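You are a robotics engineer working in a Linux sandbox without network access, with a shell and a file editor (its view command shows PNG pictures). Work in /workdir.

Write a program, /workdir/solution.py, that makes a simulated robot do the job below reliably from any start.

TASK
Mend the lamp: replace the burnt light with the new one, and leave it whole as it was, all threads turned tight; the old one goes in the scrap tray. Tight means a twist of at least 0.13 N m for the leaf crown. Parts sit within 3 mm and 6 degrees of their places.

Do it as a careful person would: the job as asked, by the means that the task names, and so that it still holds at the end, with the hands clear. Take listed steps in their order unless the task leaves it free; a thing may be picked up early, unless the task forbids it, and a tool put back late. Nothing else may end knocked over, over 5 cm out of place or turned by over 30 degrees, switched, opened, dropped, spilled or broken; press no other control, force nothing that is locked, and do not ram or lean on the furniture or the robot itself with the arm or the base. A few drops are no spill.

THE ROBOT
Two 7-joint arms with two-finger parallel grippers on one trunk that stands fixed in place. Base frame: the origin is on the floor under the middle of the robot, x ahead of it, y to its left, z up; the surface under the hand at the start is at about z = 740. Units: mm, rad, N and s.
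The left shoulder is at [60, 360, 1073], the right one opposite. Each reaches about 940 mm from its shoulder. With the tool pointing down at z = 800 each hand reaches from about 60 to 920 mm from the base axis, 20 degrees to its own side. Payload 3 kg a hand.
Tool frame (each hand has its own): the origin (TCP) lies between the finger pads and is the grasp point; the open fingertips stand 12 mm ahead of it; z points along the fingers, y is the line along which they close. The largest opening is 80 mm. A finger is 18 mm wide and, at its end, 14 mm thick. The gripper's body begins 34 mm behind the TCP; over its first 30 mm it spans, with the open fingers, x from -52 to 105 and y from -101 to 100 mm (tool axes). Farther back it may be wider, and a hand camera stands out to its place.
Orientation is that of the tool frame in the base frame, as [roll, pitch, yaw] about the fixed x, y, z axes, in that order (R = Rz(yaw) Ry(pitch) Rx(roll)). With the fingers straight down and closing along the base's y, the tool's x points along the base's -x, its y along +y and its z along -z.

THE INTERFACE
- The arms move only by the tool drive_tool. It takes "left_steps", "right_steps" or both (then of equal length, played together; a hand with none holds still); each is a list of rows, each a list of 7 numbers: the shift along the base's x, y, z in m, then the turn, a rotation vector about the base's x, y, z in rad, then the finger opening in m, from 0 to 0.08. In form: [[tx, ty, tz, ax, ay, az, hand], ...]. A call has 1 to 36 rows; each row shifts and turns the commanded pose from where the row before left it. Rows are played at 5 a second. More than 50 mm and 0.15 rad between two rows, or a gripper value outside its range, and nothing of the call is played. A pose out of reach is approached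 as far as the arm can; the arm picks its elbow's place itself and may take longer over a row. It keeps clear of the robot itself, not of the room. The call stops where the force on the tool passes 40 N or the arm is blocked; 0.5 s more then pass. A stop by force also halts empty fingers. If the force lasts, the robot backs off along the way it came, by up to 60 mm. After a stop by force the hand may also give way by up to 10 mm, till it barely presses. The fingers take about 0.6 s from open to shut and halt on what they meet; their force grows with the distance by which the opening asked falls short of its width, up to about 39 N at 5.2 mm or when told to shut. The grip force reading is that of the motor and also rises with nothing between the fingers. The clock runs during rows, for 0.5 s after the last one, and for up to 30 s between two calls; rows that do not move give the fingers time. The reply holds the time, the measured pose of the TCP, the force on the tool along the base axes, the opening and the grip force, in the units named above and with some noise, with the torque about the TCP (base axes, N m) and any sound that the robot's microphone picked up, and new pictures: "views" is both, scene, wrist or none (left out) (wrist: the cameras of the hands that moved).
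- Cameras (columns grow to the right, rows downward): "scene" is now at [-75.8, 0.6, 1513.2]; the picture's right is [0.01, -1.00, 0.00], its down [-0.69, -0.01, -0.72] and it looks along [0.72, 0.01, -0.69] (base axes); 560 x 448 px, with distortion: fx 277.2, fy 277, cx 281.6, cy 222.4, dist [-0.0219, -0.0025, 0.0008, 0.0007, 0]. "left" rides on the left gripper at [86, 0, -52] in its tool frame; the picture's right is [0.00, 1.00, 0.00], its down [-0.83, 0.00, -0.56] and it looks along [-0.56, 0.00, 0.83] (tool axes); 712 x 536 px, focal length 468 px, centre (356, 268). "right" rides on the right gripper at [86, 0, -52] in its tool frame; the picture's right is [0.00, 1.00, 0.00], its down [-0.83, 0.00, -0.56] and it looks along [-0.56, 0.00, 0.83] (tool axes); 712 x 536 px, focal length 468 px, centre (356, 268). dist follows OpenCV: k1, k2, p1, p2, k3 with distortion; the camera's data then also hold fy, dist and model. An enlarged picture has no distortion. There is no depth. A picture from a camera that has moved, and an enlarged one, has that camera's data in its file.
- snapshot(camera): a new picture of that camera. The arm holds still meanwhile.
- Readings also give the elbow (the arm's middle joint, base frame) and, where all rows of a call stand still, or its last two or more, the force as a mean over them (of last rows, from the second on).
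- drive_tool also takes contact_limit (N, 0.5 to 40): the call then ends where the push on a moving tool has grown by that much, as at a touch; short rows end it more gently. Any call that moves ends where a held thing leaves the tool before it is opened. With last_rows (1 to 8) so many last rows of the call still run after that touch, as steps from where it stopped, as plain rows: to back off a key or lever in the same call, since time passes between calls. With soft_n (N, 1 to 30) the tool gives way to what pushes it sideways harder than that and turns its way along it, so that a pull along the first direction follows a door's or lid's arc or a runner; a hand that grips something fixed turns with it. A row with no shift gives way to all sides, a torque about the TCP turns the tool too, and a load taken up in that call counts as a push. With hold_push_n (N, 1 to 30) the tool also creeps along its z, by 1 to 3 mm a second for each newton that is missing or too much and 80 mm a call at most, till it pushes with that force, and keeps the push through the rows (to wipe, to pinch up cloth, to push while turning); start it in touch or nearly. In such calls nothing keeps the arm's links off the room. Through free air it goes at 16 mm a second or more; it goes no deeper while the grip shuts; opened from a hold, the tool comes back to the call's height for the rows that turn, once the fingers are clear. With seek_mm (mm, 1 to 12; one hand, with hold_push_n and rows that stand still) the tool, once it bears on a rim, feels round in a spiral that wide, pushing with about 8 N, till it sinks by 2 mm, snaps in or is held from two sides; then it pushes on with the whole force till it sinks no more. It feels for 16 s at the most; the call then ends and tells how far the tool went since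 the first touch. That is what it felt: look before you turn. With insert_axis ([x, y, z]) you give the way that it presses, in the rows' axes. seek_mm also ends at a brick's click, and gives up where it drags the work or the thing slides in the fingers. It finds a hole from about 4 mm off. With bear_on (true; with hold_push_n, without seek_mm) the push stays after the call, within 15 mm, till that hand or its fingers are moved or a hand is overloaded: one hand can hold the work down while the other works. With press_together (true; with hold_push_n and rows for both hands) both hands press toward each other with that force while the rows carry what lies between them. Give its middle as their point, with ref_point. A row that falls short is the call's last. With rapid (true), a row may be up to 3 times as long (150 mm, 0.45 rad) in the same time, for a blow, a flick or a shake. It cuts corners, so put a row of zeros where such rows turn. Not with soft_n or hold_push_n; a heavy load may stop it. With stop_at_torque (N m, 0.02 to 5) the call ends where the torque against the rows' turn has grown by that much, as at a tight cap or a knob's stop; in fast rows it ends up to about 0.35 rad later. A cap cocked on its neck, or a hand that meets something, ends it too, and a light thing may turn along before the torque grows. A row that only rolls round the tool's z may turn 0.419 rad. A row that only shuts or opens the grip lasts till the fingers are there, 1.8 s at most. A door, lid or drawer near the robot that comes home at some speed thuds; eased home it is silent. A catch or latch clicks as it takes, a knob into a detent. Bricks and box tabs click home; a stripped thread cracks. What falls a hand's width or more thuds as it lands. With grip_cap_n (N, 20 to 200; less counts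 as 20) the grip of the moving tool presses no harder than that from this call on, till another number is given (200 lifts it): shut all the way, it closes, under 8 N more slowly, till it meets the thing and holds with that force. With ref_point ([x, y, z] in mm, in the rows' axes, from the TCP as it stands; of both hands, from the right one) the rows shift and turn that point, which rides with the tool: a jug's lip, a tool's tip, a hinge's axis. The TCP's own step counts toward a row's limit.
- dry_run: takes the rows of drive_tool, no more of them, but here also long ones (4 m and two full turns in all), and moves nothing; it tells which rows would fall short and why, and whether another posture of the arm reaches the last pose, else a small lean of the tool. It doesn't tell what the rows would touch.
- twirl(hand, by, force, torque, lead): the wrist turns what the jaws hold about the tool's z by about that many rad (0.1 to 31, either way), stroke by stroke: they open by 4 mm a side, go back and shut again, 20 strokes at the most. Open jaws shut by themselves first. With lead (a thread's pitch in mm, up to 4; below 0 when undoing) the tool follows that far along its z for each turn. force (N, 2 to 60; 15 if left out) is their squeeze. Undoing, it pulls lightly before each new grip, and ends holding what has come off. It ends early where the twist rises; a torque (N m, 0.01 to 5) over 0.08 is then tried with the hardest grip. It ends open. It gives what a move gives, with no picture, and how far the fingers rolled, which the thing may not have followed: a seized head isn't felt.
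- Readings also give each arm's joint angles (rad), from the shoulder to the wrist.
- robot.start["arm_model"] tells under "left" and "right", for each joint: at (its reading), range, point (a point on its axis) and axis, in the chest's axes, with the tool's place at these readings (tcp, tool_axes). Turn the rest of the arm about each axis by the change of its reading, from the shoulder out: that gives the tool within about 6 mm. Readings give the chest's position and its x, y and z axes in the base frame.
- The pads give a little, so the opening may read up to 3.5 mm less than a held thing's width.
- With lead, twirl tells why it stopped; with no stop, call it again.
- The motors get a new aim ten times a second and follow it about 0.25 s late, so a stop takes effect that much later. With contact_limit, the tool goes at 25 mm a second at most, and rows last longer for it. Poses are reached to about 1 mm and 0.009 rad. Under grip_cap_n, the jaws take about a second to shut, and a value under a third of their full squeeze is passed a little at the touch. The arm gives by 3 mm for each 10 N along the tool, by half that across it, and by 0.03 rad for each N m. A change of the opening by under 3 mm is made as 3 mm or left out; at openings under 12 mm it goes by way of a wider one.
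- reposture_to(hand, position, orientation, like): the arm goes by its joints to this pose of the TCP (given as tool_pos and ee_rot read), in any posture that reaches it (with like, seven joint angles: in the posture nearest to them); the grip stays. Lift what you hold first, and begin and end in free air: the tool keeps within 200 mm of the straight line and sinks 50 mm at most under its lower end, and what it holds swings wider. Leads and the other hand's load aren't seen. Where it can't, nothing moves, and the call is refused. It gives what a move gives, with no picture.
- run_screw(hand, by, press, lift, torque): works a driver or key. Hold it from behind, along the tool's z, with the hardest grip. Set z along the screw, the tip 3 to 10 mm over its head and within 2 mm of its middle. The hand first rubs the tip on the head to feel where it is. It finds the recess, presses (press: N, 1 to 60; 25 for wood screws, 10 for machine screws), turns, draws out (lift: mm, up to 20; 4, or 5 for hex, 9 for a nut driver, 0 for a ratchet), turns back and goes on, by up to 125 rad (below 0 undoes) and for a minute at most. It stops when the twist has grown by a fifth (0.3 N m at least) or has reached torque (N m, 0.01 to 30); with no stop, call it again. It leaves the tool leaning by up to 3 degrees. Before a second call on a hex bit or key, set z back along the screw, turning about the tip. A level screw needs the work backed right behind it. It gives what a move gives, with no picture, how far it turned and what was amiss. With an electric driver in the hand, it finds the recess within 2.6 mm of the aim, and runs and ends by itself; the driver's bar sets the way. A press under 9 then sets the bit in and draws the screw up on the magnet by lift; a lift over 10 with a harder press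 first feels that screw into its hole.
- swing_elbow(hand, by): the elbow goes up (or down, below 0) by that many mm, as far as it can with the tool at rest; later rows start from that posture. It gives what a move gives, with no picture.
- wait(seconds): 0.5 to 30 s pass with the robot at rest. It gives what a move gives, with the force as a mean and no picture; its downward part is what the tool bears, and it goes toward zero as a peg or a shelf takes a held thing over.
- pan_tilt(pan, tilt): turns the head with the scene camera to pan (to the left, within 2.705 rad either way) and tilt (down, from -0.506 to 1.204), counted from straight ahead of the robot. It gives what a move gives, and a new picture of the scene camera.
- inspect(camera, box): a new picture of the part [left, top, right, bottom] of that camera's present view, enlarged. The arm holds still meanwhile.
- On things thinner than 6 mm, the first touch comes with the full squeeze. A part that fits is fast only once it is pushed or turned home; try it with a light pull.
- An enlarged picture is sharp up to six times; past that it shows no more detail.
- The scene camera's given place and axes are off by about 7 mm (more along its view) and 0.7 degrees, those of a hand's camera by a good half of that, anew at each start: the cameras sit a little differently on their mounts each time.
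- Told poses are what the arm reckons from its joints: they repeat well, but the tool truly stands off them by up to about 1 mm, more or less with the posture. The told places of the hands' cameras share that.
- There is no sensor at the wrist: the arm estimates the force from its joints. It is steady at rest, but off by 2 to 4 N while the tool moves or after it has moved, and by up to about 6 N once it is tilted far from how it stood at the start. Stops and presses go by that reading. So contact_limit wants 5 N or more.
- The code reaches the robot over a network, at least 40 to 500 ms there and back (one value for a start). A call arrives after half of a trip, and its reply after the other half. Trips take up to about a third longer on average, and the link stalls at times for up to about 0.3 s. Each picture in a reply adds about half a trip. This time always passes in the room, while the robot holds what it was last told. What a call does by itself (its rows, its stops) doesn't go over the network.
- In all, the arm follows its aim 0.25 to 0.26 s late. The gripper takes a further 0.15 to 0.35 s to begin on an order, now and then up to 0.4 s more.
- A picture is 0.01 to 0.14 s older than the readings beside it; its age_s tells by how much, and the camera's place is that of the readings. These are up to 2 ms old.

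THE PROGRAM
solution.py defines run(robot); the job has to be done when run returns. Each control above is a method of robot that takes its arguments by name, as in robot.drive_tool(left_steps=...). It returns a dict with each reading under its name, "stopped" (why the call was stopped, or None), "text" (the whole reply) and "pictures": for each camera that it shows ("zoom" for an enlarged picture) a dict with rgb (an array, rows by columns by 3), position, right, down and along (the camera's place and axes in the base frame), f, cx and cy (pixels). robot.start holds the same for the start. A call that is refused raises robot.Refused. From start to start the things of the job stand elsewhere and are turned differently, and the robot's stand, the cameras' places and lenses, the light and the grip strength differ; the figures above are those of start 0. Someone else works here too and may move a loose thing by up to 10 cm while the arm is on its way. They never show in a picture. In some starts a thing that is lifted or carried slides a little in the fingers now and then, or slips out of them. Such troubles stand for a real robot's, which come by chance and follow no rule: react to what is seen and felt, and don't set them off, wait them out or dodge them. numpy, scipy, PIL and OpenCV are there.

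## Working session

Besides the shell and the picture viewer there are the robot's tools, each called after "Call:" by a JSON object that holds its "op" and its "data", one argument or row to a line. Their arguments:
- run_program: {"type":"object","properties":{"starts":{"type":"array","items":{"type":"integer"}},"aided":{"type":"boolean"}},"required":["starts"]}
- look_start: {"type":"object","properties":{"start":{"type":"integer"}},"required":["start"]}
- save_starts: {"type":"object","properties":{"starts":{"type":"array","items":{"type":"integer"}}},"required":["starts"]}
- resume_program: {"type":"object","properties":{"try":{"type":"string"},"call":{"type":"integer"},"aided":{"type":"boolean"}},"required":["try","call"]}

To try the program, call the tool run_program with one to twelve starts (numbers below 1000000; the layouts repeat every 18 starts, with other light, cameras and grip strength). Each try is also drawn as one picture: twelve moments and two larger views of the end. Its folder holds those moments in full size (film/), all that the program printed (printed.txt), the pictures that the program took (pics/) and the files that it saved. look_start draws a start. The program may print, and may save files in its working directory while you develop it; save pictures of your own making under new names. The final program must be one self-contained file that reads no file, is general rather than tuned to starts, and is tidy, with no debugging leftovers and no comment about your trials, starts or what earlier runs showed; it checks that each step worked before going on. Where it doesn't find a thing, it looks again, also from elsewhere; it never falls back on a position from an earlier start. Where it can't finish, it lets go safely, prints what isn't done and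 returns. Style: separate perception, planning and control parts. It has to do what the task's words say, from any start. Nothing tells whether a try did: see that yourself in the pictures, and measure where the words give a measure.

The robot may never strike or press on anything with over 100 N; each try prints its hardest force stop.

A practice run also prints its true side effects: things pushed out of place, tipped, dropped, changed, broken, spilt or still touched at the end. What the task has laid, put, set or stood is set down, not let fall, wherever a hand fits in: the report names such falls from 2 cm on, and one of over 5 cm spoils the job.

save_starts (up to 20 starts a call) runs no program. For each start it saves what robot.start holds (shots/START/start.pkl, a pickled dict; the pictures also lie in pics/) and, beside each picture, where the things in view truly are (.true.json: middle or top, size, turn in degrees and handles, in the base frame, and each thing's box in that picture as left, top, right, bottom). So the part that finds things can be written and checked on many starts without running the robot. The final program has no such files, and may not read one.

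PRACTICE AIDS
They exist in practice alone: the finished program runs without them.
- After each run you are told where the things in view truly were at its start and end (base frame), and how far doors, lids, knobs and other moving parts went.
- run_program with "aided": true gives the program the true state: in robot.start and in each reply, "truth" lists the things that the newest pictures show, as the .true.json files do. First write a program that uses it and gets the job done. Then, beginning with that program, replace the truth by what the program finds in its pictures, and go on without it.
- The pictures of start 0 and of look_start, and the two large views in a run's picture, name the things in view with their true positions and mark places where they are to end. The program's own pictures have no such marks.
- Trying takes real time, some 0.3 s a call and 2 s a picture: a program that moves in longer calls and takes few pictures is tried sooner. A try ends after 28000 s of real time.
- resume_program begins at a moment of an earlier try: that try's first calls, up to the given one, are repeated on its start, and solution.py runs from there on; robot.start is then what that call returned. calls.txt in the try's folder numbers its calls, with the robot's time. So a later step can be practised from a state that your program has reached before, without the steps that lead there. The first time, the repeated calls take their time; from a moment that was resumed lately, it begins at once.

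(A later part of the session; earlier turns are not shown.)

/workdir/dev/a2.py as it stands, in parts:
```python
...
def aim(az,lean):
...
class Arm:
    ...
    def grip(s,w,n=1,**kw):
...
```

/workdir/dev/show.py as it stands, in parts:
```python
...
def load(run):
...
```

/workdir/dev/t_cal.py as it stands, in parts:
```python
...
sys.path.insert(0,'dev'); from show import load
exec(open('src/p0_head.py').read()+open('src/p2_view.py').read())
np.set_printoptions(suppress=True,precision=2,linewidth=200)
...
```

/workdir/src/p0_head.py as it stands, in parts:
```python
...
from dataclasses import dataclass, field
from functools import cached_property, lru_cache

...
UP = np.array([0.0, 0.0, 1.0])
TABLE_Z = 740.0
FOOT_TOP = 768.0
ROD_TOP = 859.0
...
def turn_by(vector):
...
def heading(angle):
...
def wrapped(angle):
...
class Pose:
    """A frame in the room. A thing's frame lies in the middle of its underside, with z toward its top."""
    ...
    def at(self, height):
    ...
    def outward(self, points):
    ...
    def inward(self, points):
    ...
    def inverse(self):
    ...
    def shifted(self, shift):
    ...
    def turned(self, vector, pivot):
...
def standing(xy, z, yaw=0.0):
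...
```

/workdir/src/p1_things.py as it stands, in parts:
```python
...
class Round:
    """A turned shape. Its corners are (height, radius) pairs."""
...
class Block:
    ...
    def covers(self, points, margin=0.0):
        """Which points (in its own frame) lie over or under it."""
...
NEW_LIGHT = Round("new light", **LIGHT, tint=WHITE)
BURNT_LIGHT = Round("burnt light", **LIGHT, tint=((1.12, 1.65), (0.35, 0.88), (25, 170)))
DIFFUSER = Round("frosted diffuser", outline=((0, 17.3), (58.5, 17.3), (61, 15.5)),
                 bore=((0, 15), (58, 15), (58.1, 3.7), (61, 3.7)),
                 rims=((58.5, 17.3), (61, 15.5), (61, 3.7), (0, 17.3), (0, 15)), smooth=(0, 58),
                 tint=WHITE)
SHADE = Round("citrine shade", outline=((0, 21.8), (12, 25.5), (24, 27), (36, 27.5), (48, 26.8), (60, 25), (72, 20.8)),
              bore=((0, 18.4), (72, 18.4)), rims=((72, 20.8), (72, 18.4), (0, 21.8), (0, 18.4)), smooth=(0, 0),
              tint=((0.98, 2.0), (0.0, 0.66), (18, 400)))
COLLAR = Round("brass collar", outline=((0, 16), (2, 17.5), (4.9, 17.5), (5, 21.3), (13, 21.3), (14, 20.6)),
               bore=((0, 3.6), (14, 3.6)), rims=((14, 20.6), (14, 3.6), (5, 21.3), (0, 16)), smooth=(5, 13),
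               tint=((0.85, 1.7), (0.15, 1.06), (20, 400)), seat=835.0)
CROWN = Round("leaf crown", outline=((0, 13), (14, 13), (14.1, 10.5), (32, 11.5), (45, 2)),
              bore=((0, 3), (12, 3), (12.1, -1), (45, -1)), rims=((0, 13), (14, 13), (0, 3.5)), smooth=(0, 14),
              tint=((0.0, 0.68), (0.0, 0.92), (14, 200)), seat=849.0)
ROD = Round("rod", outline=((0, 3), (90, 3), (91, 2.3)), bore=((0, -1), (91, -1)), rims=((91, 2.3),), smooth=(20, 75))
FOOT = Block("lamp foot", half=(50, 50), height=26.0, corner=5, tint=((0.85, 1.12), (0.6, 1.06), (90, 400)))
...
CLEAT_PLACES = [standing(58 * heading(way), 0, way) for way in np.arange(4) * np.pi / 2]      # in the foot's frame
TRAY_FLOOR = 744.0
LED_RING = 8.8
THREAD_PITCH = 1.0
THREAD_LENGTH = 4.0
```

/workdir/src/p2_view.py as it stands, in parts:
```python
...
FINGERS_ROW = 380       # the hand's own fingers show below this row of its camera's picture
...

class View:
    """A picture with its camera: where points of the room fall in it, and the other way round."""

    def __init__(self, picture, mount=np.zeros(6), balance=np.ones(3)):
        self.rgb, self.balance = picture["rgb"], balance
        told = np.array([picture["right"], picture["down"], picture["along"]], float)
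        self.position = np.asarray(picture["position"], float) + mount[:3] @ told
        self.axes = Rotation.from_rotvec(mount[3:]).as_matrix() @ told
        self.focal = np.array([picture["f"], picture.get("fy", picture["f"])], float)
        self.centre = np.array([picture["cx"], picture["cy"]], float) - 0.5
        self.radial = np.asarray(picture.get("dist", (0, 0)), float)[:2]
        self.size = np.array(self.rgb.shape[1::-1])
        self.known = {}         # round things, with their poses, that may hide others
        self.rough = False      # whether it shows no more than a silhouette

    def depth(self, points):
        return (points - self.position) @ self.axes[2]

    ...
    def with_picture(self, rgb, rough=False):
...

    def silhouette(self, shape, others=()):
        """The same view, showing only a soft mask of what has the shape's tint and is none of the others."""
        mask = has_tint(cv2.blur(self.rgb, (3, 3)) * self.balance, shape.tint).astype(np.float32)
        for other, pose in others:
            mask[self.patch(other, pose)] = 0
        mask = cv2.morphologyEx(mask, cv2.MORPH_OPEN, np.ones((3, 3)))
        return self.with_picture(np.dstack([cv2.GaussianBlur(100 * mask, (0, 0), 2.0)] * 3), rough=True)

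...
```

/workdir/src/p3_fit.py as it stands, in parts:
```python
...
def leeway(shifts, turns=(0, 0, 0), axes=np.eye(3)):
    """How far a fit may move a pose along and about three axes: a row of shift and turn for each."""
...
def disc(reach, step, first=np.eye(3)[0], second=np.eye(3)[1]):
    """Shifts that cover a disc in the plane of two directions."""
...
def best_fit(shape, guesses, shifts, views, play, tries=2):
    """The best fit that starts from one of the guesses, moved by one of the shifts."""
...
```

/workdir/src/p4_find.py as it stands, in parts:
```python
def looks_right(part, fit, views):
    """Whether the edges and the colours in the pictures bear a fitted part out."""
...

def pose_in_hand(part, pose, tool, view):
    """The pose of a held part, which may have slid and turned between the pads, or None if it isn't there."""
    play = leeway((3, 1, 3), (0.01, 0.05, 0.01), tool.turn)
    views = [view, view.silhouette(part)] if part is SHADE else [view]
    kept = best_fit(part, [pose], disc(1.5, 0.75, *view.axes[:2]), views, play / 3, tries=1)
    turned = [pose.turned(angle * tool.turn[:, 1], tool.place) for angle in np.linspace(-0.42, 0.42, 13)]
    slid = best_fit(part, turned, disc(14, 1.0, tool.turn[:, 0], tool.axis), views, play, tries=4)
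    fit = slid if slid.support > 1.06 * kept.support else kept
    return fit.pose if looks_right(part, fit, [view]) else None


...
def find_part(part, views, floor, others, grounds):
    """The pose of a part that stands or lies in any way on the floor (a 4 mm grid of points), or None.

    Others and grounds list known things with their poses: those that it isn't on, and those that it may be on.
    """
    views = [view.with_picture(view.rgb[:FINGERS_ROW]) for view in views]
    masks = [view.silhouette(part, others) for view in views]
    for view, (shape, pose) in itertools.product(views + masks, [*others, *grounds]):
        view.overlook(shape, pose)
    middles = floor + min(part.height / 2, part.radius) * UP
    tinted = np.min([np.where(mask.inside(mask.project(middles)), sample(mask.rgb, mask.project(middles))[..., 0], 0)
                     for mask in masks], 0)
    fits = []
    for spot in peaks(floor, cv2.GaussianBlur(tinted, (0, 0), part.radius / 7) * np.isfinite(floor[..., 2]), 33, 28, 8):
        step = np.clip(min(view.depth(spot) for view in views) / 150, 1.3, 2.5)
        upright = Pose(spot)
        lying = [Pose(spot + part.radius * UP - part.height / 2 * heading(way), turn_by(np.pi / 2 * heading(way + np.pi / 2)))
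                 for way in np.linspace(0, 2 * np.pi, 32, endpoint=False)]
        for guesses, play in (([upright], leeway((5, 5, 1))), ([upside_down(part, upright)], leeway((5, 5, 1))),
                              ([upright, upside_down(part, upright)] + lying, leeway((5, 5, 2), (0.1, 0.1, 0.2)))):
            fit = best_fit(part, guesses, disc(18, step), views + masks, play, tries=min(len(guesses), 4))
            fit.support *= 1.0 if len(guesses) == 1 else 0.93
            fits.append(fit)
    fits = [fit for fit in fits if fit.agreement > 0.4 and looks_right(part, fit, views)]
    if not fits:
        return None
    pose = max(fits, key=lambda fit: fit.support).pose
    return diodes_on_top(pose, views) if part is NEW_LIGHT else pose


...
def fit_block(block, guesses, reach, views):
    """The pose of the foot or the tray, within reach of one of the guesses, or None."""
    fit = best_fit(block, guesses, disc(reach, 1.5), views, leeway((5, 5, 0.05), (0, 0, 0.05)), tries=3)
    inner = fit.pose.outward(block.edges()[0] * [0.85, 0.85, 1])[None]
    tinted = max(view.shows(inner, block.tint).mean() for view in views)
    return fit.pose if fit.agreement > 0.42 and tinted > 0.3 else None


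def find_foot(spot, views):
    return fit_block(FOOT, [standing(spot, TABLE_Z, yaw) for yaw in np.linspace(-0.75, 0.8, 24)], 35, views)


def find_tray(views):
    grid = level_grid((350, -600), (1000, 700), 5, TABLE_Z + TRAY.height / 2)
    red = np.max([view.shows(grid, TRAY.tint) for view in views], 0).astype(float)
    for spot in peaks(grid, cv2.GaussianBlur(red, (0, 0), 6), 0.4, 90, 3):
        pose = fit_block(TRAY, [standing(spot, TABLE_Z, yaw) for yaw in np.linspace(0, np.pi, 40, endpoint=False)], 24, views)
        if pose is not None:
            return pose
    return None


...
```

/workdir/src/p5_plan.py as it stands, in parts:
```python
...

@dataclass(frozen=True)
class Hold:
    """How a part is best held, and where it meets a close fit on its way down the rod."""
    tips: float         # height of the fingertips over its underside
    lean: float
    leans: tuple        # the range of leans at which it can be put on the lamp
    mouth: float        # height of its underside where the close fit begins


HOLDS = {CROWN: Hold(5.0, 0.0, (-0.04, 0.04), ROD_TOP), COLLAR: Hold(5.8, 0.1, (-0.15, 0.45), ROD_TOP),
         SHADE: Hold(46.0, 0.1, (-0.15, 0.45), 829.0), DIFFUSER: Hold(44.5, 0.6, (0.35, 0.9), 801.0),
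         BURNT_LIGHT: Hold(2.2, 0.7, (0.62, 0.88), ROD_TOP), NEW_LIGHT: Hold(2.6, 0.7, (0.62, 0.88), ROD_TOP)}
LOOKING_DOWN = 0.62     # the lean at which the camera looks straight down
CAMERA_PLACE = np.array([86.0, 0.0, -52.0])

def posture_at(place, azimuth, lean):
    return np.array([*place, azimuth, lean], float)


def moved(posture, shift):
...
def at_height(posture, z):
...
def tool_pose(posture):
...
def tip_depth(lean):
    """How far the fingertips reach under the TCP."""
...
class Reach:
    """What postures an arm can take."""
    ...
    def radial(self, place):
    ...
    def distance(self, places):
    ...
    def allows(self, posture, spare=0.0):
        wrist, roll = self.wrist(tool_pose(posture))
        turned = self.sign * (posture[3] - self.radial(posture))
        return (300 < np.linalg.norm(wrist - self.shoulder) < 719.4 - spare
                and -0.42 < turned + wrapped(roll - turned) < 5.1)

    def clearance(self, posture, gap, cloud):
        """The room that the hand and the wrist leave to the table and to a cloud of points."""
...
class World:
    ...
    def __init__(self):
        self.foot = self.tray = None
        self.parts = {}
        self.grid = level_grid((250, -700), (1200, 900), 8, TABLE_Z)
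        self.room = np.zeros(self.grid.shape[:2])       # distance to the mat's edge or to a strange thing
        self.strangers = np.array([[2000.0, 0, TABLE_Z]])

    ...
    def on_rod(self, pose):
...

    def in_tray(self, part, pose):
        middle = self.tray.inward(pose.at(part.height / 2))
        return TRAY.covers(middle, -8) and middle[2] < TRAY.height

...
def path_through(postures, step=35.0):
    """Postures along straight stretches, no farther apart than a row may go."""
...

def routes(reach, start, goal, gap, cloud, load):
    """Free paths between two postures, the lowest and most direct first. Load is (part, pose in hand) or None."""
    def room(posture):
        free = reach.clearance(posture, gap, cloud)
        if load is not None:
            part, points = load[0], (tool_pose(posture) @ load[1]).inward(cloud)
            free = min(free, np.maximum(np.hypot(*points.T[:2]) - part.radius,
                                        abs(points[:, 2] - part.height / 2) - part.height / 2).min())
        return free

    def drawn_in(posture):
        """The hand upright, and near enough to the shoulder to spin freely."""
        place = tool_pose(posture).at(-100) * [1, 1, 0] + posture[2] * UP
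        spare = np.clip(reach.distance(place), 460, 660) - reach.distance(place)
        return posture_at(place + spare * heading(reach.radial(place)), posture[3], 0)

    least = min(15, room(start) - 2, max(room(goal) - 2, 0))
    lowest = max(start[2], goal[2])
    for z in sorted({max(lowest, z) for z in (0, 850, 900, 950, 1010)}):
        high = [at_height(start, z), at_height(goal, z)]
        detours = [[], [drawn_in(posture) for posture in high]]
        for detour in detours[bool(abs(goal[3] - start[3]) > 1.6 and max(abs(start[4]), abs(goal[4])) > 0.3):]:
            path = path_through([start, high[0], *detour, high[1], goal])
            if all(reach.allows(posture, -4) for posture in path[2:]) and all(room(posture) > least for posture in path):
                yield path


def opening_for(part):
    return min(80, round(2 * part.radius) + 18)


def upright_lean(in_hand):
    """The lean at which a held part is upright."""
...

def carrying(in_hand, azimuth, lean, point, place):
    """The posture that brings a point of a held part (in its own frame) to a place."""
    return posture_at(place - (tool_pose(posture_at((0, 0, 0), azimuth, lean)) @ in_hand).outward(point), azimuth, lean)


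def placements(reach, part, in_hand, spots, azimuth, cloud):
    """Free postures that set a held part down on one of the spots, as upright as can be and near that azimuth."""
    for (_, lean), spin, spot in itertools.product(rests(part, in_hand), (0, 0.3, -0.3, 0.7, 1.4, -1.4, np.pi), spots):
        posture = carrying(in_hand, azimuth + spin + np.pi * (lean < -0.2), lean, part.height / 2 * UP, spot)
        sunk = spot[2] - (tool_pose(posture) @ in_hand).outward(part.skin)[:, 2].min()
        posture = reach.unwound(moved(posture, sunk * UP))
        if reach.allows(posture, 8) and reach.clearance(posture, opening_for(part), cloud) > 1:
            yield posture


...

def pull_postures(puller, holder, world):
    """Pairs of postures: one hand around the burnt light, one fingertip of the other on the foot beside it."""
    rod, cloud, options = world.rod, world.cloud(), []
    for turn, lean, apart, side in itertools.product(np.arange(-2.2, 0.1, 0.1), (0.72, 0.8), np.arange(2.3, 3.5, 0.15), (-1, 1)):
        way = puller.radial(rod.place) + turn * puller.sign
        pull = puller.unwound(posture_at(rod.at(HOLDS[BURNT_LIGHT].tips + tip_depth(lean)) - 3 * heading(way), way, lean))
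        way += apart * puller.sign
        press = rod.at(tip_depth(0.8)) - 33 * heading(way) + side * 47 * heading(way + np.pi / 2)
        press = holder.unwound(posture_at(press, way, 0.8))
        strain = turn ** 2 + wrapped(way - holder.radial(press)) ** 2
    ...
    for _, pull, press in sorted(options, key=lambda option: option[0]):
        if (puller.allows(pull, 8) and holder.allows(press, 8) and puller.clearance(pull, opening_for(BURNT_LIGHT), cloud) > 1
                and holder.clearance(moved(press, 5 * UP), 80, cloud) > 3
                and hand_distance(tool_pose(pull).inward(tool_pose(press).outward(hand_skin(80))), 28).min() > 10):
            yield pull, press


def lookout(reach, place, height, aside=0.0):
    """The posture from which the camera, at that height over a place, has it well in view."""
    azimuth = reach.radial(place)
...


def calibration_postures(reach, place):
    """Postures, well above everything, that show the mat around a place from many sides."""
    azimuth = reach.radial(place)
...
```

```bash
cd /workdir && python - <<'E'
import re
def sub(f,a,b):
    s=open(f).read(); assert s.count(a)==1,(f,a,s.count(a)); open(f,'w').write(s.replace(a,b))
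sub('src/p0_head.py','from functools import cached_property, lru_cache','from functools import cached_property, lru_cache, partial')
sub('src/p1_things.py','''ROD = Round("rod", outline=((0, 3), (90, 3), (91, 2.3)), bore=((0, -1), (91, -1)), rims=((91, 2.3),), smooth=(20, 75))''',
 '''ROD = Round("rod", outline=((0, 3), (90, 3), (91, 2.1)), bore=((0, -1), (91, -1)), rims=((91, 2.1),), smooth=(0, 0))''')
sub('src/p1_things.py','''TRAY_FLOOR = 744.0''','''STACK = (DIFFUSER, SHADE, COLLAR, CROWN)        # what goes on the rod after the light, in that order
TRAY_FLOOR = 744.0''')
sub('src/p2_view.py','''class View:
    """A picture with its camera: where points of the room fall in it, and the other way round."""

    def __init__(self, picture, mount=np.zeros(6), balance=np.ones(3)):
        self.rgb, self.balance = picture["rgb"], balance
        told = np.array([picture["right"], picture["down"], picture["along"]], float)
        self.position = np.asarray(picture["position"], float) + mount[:3] @ told
        self.axes = Rotation.from_rotvec(mount[3:]).as_matrix() @ told
''','''class View:
    """A picture with its camera: where points of the room fall in it, and the other way round."""

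    def __init__(self, picture, mount=np.zeros(6), balance=np.ones(3)):
        self.rgb, self.balance = picture["rgb"], balance
        self.told = Pose(np.array(picture["position"], float),
                         np.array([picture["right"], picture["down"], picture["along"]], float).T)
        self.position = self.told.outward(mount[:3])
        self.axes = turn_by(mount[3:]) @ self.told.turn.T
''')
sub('src/p2_view.py','''    def silhouette(self''','''    def above_fingers(self):
        return self.with_picture(self.rgb[:FINGERS_ROW])

    def silhouette(self''')
sub('src/p4_find.py','views = [view.with_picture(view.rgb[:FINGERS_ROW]) for view in views]','views = [view.above_fingers() for view in views]')
sub('src/p4_find.py','''    fit = best_fit(block, guesses, disc''','''    views = [view.above_fingers() for view in views]
    fit = best_fit(block, guesses, disc''')
sub('src/p4_find.py','np.linspace(-0.75, 0.8, 24)], 35, views)','np.linspace(-0.75, 0.8, 24)], 55, views)')
sub('src/p4_find.py','''def find_tray(views):''','''def sight_foot(foot, view):
    """The pose of the foot if it still stands about there, centred under the rod's tip where that shows, else None."""
    foot = fit_block(FOOT, [foot], 6, [view])
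    if foot is None:
        return None
    rod = best_fit(ROD, [standing(foot.place, FOOT_TOP)], disc(3, 0.4), [view], leeway((3, 3, 0.05)))
    return foot.shifted((rod.pose.place - foot.place) * [1, 1, 0]) if rod.agreement > 0.55 else foot


def find_tray(views):''')
sub('src/p4_find.py','''def pose_in_hand(''','''def find_on_rod(part, rod, views):
    """The pose of a part that sits at any height on the rod, or None."""
    shifts = disc(2.2, 0.7)[:, None] + np.arange(0, ROD_TOP - part.seat + 1)[:, None] * UP
    fit = best_fit(part, [standing(rod.place, part.seat)], shifts.reshape(-1, 3), views, leeway((2, 2, 2), (0.005, 0.005, 0)))
    return fit.pose if looks_right(part, fit, views) else None


def pose_in_hand(''')

f='src/p5_plan.py'
s=open(f).read()
a=s.index('@dataclass(frozen=True)\nclass Hold'); b=s.index('LOOKING_DOWN =')
s=s[:a]+'''@dataclass(frozen=True)
class Hold:
    """How a part is best held, and what of it has to be centred on its way down the rod."""
    tips: float         # height of the fingertips over its underside
    lean: float
    hole: float = 0.0   # height of its closest fit over its underside


HOLDS = {CROWN: Hold(5.0, 0.0), COLLAR: Hold(5.8, 0.2, 7.0), SHADE: Hold(46.0, 0.3, 30.0), DIFFUSER: Hold(44.5, 0.6, 58.0),
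         BURNT_LIGHT: Hold(2.2, 0.7, 7.0), NEW_LIGHT: Hold(2.8, 0.7, 7.0)}
CLEAR_Z = 915.0         # with the TCP this high, the fingers are above the whole lamp
'''+s[b:]
open(f,'w').write(s)
sub(f,'''                and -0.42 < turned + wrapped(roll - turned) < 5.1)''','''                and abs(turned + wrapped(roll - turned) - 2.35) < 2.78 - spare / 60)''')
sub(f,'''    def in_tray(self''','''    def seated(self, part):
        """Whether a part is as far down the rod as it goes without being turned."""
        pose = self.parts.get(part)
        return pose is not None and self.on_rod(pose) and pose.place[2] < resting_height(part) + 2.5

    def in_tray(self''')
sub(f,'''def posture_at(''','''def resting_height(part):
    return part.seat + THREAD_LENGTH * (part is CROWN)


def posture_at(''')
s=open(f).read()
a=s.index('def routes('); b=s.index('def opening_for')
s=s[:a]+'''def routes(reach, start, goal, gap, cloud, load):
    """Free paths between two postures, the lowest and most direct first. Load is (part, pose in hand) or None."""
    def room(posture):
        free = reach.clearance(posture, gap, cloud)
        if load is not None:
            part, pose = load[0], tool_pose(posture) @ load[1]
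            points = pose.inward(cloud)
            beside, beyond = np.hypot(*points.T[:2]) - part.radius, abs(points[:, 2] - part.height / 2) - part.height / 2
            free = min(free, np.maximum(beside, beyond).min(), pose.outward(part.skin)[:, 2].min() - TABLE_Z)
        return free

    def roomy(posture):
        """The path may be as narrow as its ends only near them."""
        return room(posture) > min(20, *(free - 2 + 0.15 * np.linalg.norm((posture - end)[:3]) for end, free in ends))

    def drawn_in(posture):
        """The hand upright, and near enough to the shoulder to spin freely."""
        place = tool_pose(posture).at(-100) * [1, 1, 0] + posture[2] * UP
        spare = np.clip(reach.distance(place), 460, 660) - reach.distance(place)
        return posture_at(place + spare * heading(reach.radial(place)), posture[3], 0)

    ends = [(start, room(start)), (goal, max(room(goal), 2))]
    highs = [[at_height(start, z), at_height(goal, z)] for z in sorted({max(start[2], goal[2], z) for z in (0, 850, 900, 950, 1010)})]
    ways = [[]] + [way for up, down in highs for way in ([up, down], [up, drawn_in(up), drawn_in(down), down])]
    for way in ways:
        path = path_through([start, *way, goal])
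        if all(reach.allows(posture, -4) for posture in path[2:]) and all(map(roomy, path_through([start, *way, goal], 15))):
            yield path


'''+s[b:]
open(f,'w').write(s)
sub(f,'''def carrying(''','''def hovering(grip, world):
    """The posture over a grip from which the hand comes down on it."""
    return at_height(grip, max(grip[2] + 50, (ROD_TOP + 25) * FOOT.covers(world.foot.inward(grip[:3]))))


def twirling(reach, rod, crown):
    """The posture that holds the crown with the tool's axis on the rod's."""
    place = standing(rod.place, crown.place[2] + HOLDS[CROWN].tips + tip_depth(0)).place
    return posture_at(place, reach.radial(place), 0)


def carrying(''')
sub(f,'''def placements(''','''def threading(part, in_hand, azimuth, rod, z):
    """The posture that holds a part upright on the rod's axis, with its underside at that height."""
    hole = HOLDS[part].hole
    return carrying(in_hand, azimuth, upright_lean(in_hand), hole * UP, standing(rod.place, z + hole).place)


def threading_azimuths(reach, part, in_hand, world):
    """The azimuths at which a part, held as it is, can be brought all the way down the rod."""
    cloud = world.cloud()
    for turn in (0, 0.3, 0.6, 1.0, 1.5):
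        azimuth = reach.radial(world.rod.place) + reach.sign * turn
        low, high = (threading(part, in_hand, azimuth, world.rod, z) for z in (resting_height(part), ROD_TOP + 12))
        if (-0.3 < low[4] < 1 and reach.allows(high, -4) and reach.allows(low, -4) and low[2] - tip_depth(low[4]) > FOOT_TOP + 1
                and reach.clearance(low, opening_for(part), cloud) > 0):
            yield azimuth


def placements(''')
sub(f,'''        if (puller.allows(pull, 8) and holder.allows(press, 8) and puller.clearance(pull, opening_for(BURNT_LIGHT), cloud) > 1
                and holder.clearance(moved(press, 5 * UP), 80, cloud) > 3''','''        if (puller.allows(pull, 12) and puller.allows(hovering(pull, world), 12)
                and holder.allows(press, 12) and holder.allows(backed_off(press), 6)
                and puller.clearance(pull, opening_for(BURNT_LIGHT), cloud) > 1
                and holder.clearance(moved(press, 5 * UP), 80, cloud) > 3''')
sub(f,'''def pull_postures(''','''def backed_off(posture):
    return moved(posture, 60 * UP - 70 * heading(posture[3]))


def pull_postures(''')
s=open(f).read()
a=s.index('def lookout('); b=s.index('def calibration_postures')
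s=s[:a]+'''def lookouts(reach, place, height, aside, cloud):
    """Free postures from which the camera, at that height over a place or higher, has it well in view."""
    azimuth = reach.radial(place)
    for higher, back in itertools.product((0, 40, 80), (0.2, 0.35, 0.5)):
        camera = place + (height + higher) * (UP - back * heading(azimuth) + aside * heading(azimuth + np.pi / 2))
        posture = carrying(Pose(np.zeros(3)), reach.radial(camera), LOOKING_DOWN + back - 0.2, CAMERA_PLACE, camera)
        if reach.allows(posture, 4) and reach.clearance(posture, 80, cloud) > 18:
            yield posture


def search_places(world, near):
    """Places to look at in turn: the likeliest one, then the whole mat from there outward."""
    places = world.grid[::20, ::30][world.room[::20, ::30] > 0]
    return [standing(near, TABLE_Z).place, *places[np.linalg.norm((places - near)[:, :2], axis=1).argsort()]]


'''+s[b:]
open(f,'w').write(s)
sub(f,'''        self.parts = {}
''','''        self.parts = {}         # the poses of the parts that are at rest
        self.missing = {}       # about where those are that have to be looked for
''')
E
cat > src/p6_arm.py <<'E'


# ======================================================================================
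# Control
# ======================================================================================

TOUCH = 6.0             # the growth in force that counts as a touch
TIGHT_TORQUE = 0.2      # N m


class Setback(Exception):
    """A step didn't work out, but may if it is tried again."""


def first(options, complaint):
    for option in options:
        if option is not None:
            return option
    raise Setback(complaint)


class Link:
    """The robot's calls, with the newest readings and all that was heard."""

    def __init__(self, robot):
        self.robot, self.readings, self.heard = robot, dict(robot.start), ""

    def call(self, control, **arguments):
        try:
            reply = getattr(self.robot, control)(**arguments)
        except self.robot.Refused as refusal:
            raise Setback(f"{control} was refused: {refusal}") from refusal
        self.readings.update(reply)
        self.heard += "".join(line for line in reply["text"].splitlines() if line.startswith("heard"))
        return reply


class Arm:
    """One arm with its hand and camera: what it was last told, and what it holds."""

    def __init__(self, link, side):
        self.link, self.side, self.reach = link, side, Reach(side)
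        self.aim, self.opening = self.tool, 80.0
        self.load = None            # the part that it holds, with its pose in the tool's frame
        self.first_picture = link.readings["pictures"][side]
        self.tool_from_camera = View(self.first_picture).told.inverse() @ self.tool
        self.mount = self.balance = None

    def reading(self, name):
        return np.array(self.link.readings[f"{self.side}_{name}"], float)

    @property
    def tool(self):
        return Pose(self.reading("tool_pos"), Rotation.from_euler("xyz", self.reading("ee_rot")).as_matrix())

    @property
    def lift_force(self):
        return self.reading("wrist_force")[2]

    @property
    def posture(self):
        turn = self.aim.turn
        about = self.reach.radial(self.aim.place) + self.reach.sign * (np.pi + self.reading("joint angles")[6])
        return posture_at(self.aim.place, about + wrapped(np.arctan2(turn[0, 1], -turn[1, 1]) - about),
                          np.arctan2(turn[2, 0], -turn[2, 2]))

    @property
    def held_pose(self):
        return self.tool @ self.load[1]

    def holds(self, part):
        return self.load is not None and self.load[0] is part

    def rows(self, poses):
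        return {f"{self.side}_steps": [
            [*((end.place - start.place) / 1000).tolist(), *Rotation.from_matrix(end.turn @ start.turn.T).as_rotvec().tolist(),
             float(self.opening) / 1000] for start, end in itertools.pairwise([self.aim, *poses])]}

    def can_follow(self, path):
        poses = [tool_pose(posture) for posture in path[::-(len(path) // 36 + 1)][::-1]]
        return "fall short" not in self.link.call("dry_run", **self.rows(poses))["text"]

    def drive(self, poses, **limits):
        """Play one row for each pose; whether it got through without a touch."""
        for start in range(0, len(poses), 36):
            batch = poses[start:start + 36]
            reply = self.link.call("drive_tool", **self.rows(batch), **limits)
            touched = "as much as was asked" in (reply["stopped"] or "")
            halted = not touched and (reply["stopped"] or "out of reach" in reply["text"])
            self.aim = self.tool if halted else nearest_on_path([self.aim, *batch], self.tool.place) if touched else batch[-1]
            if self.load is not None and self.is_empty():
                raise Setback(f"the {self.load[0].name} slipped out of the hand")
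            if halted:
                raise Setback(reply["stopped"] or f"the {self.side} arm fell short")
            if touched:
                return False
        return True

    def is_empty(self):
        return self.reading("finger_gap") < 8 or "left the tool" in self.link.readings["text"]

    def follow(self, path):
        """Go along a path through free air, and make sure to have arrived."""
        poses = [tool_pose(posture) for posture in path]
        self.drive(poses + poses[-1:])
        if np.linalg.norm(self.tool.place - self.aim.place) > 3:
            self.aim = self.tool
            self.move(path[-1])
        if np.linalg.norm(self.tool.place - self.aim.place) > 5:
            self.aim = self.tool
            raise Setback(f"the {self.side} hand didn't get where it was sent")

    def move(self, posture, step=15.0, **limits):
        return self.drive([tool_pose(on_way) for on_way in path_through([self.posture, posture], step)], **limits)

    def feel(self, z, step=2.0, limit=TOUCH):
        """Go straight up or down to a height; whether something stopped the hand on the way."""
        while True:
            before = self.tool.place[2]
            if self.move(at_height(self.posture, z), step, contact_limit=limit):
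                return abs(self.tool.place[2] - z) > 2.5
            if abs(self.tool.place[2] - before) < 1:
                return True

    def ease(self):
        """Stop pushing up or down."""
        self.move(at_height(self.posture, self.tool.place[2]), 3)

    def strain(self, step, force, until=None):
        """Push up or down by steps, till the force has grown by that much or the sound is heard; whether it was."""
        start, height, heard = self.lift_force, self.tool.place[2], len(self.link.heard)
        for _ in range(25):
            self.drive([self.aim.shifted(step * UP)] * 3)
            if until and until in self.link.heard[heard:]:
                return True
            if abs(self.lift_force - start) > force or abs(self.tool.place[2] - height) > 4:
                break
        return False

    def centre(self, posture):
        """Bring the hand over a place more closely than one move does."""
        for _ in range(3):
            miss = (posture[:3] - self.tool.place) * [1, 1, 0]
            if np.linalg.norm(miss) > 0.6:
                self.drive([self.aim.shifted(0.6 * miss)] * 2)

    def set_opening(self, opening):
        if opening != self.opening:
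            self.opening = opening
            self.drive([self.aim])

    def twirl(self, by, **limits):
        """Turn the crown along its thread; what the robot tells of it."""
        reply = self.link.call("twirl", hand=self.side, by=by, force=30, lead=float(np.copysign(THREAD_PITCH, by)), **limits)
        self.aim, self.opening = self.tool, min(float(self.reading("finger_gap")), 80)
        return reply["text"]

    def picture(self):
        return self.link.call("snapshot", camera=self.side)["pictures"][self.side]
E
python - <<'E'
def sub(f,a,b):
    s=open(f).read(); assert s.count(a)==1,(f,a,s.count(a)); open(f,'w').write(s.replace(a,b))
sub('/workdir/src/p5_plan.py','''def routes(''','''def nearest_on_path(poses, place):
    """The pose on a straight path that is nearest to a place."""
    start, stretch = poses[0].place, poses[-1].place - poses[0].place
    share = np.clip((place - start) @ stretch / max(stretch @ stretch, 1e-9), 0, 1)
    return Pose(start + share * stretch, poses[round(share * (len(poses) - 1))].turn)


def routes(''')
E
grep -h "now lies on" runs/00[2-7]*/printed.txt | head -3; grep -rh "now lies on" runs/*/printed.txt | awk '{print length($0)}' | sort -n | tail -2
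```

```text
282.3 l touch [555.3, 129.8, 756.8] [-3.14, 0.002, 3.136] F [0.7, 0.0, -0.4] M [-0.01, -0.03, 0.03] gap 26.5 41.1 stopped in row 10 (left hand): the force on the tool changed by as much as was asked; the commanded pose now lies on the row's line, as far along as the tool got ["stopped in row 10 (left hand): the force on the tool changed by as much as was asked; the commanded pose now lies on the row's line, as far along as the tool got"]
307.6 l touch [555.4, 250.2, 758.1] [3.138, 0.0, -3.14] F [2.7, -1.0, -0.1] M [0.11, 0.23, 0.06] gap 42.3 40.5 stopped in row 11 (left hand): the force on the tool changed by as much as was asked; the commanded pose now lies on the row's line, as far along as the tool got ["stopped in row 11 (left hand): the force on the tool changed by as much as was asked; the commanded pose now lies on the row's line, as far along as the tool got"]
335.9 l touch [685.7, 310.0, 803.7] [3.14, 0.005, -3.14] F [1.3, -2.0, -0.8] M [0.21, 0.15, -0.17] gap 53.6 19.3 stopped in row 12 (left hand): the force on the tool changed by as much as was asked; the commanded pose now lies on the row's line, as far along as the tool got ["stopped in row 12 (left hand): the force on the tool changed by as much as was asked; the commanded pose now lies on the row's line, as far along as the tool got"]
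440
441
```

```bash
cd /workdir && cat dev/t_find.py dev/t_lamp.py
```

```text
from lib import *
cases={'008_start0':[(67,DIFFUSER),(76,DIFFUSER),(77,CROWN),(68,SHADE)],'008_start11':[(77,COLLAR),(77,CROWN),(76,DIFFUSER),(76,NEW_LIGHT),(76,COLLAR),(76,CROWN)],'009_start5':[(31,DIFFUSER),(5,NEW_LIGHT),(4,NEW_LIGHT),(2,NEW_LIGHT),(26,COLLAR),(26,BURNT_LIGHT)],'009_start6':[(46,BURNT_LIGHT),(42,BURNT_LIGHT),(42,NEW_LIGHT),(42,CROWN),(42,DIFFUSER),(42,SHADE),(42,COLLAR),(32,DIFFUSER),(32,COLLAR)]}
ims=[]
for run,cs in cases.items():
    F={e['i']:e for e in frames(run)}
    foot=standing(truth(F[7],'marble lamp foot')['centre'],740)
    for i,s in cs:
        e=F[i]; v=e['view']; c=v.on_level(v.centre,740)[:2]; t0=time.time(); t=truth(e,s.name)
        fl=level_grid(c-250,c+250,4,740); fl[fl[...,0]>foot.place[0]+130,2]=np.nan
        if run>'009': fl[FOOT.covers(foot.inward(fl)),2]=768
        p=find_part(s,[v],fl,[(CLEAT,foot@c) for c in CLEAT_PLACES],[(FOOT,foot)]*(run>'009'))
        ag=edge_match(s,p,[v,v.silhouette(s)]) if p else 0
        print(run,i,s.name,t and (t['centre'],t['tilt']),p and (p.at(s.height/2).round(),round(np.degrees(p.tilt)),np.ravel(ag)),round(time.time()-t0,1))
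        if p: ims.append(crop(v,[(s,p)],f'{run[2:]}:{i} {s.name}',240))
ims.append(crop(v,[(CLEAT,foot@c) for c in CLEAT_PLACES],'',240))
mont(ims,'pics/m.png',7)
from lib import *
import json,collections
for s in range(18):
    S=pickle.load(open(f'shots/{s}/start.pkl','rb')); pic=S['pictures']['scene']; v=View(pic,balance=white_balance([pic]))
    T={t['name']:t for t in json.load(open(f'shots/{s}/pics/000_scene.true.json'))['things']}; p=spot_lamp(v)
    print(s,None if p is None else (p-T['leaf crown']['centre'])[:2],end='; ')
print()
G=collections.defaultdict(list)
for e in frames('009*'):
    if e['tag']=='cal': G[e['run']].append(e)
for run,es in G.items():
    vs=[e['view'] for e in es]; tt=lambda n:next((truth(e,n) for e in es if truth(e,n)),None); t0=time.time()
    c=np.array(tt('marble lamp foot')['centre']); f=find_foot(c+[18,-15,0],vs[-2:]); tr=find_tray(vs[-1:]); t=tt('scrap tray'); yaw=lambda p:round(np.degrees(np.arctan2(p.turn[1,0],p.turn[0,0])),1)
    print(run,f and ((f.place-c)[:2],yaw(f)),t and (t['centre'],t['yaw']),tr and (tr.place,yaw(tr)),round(time.time()-t0,1))
```

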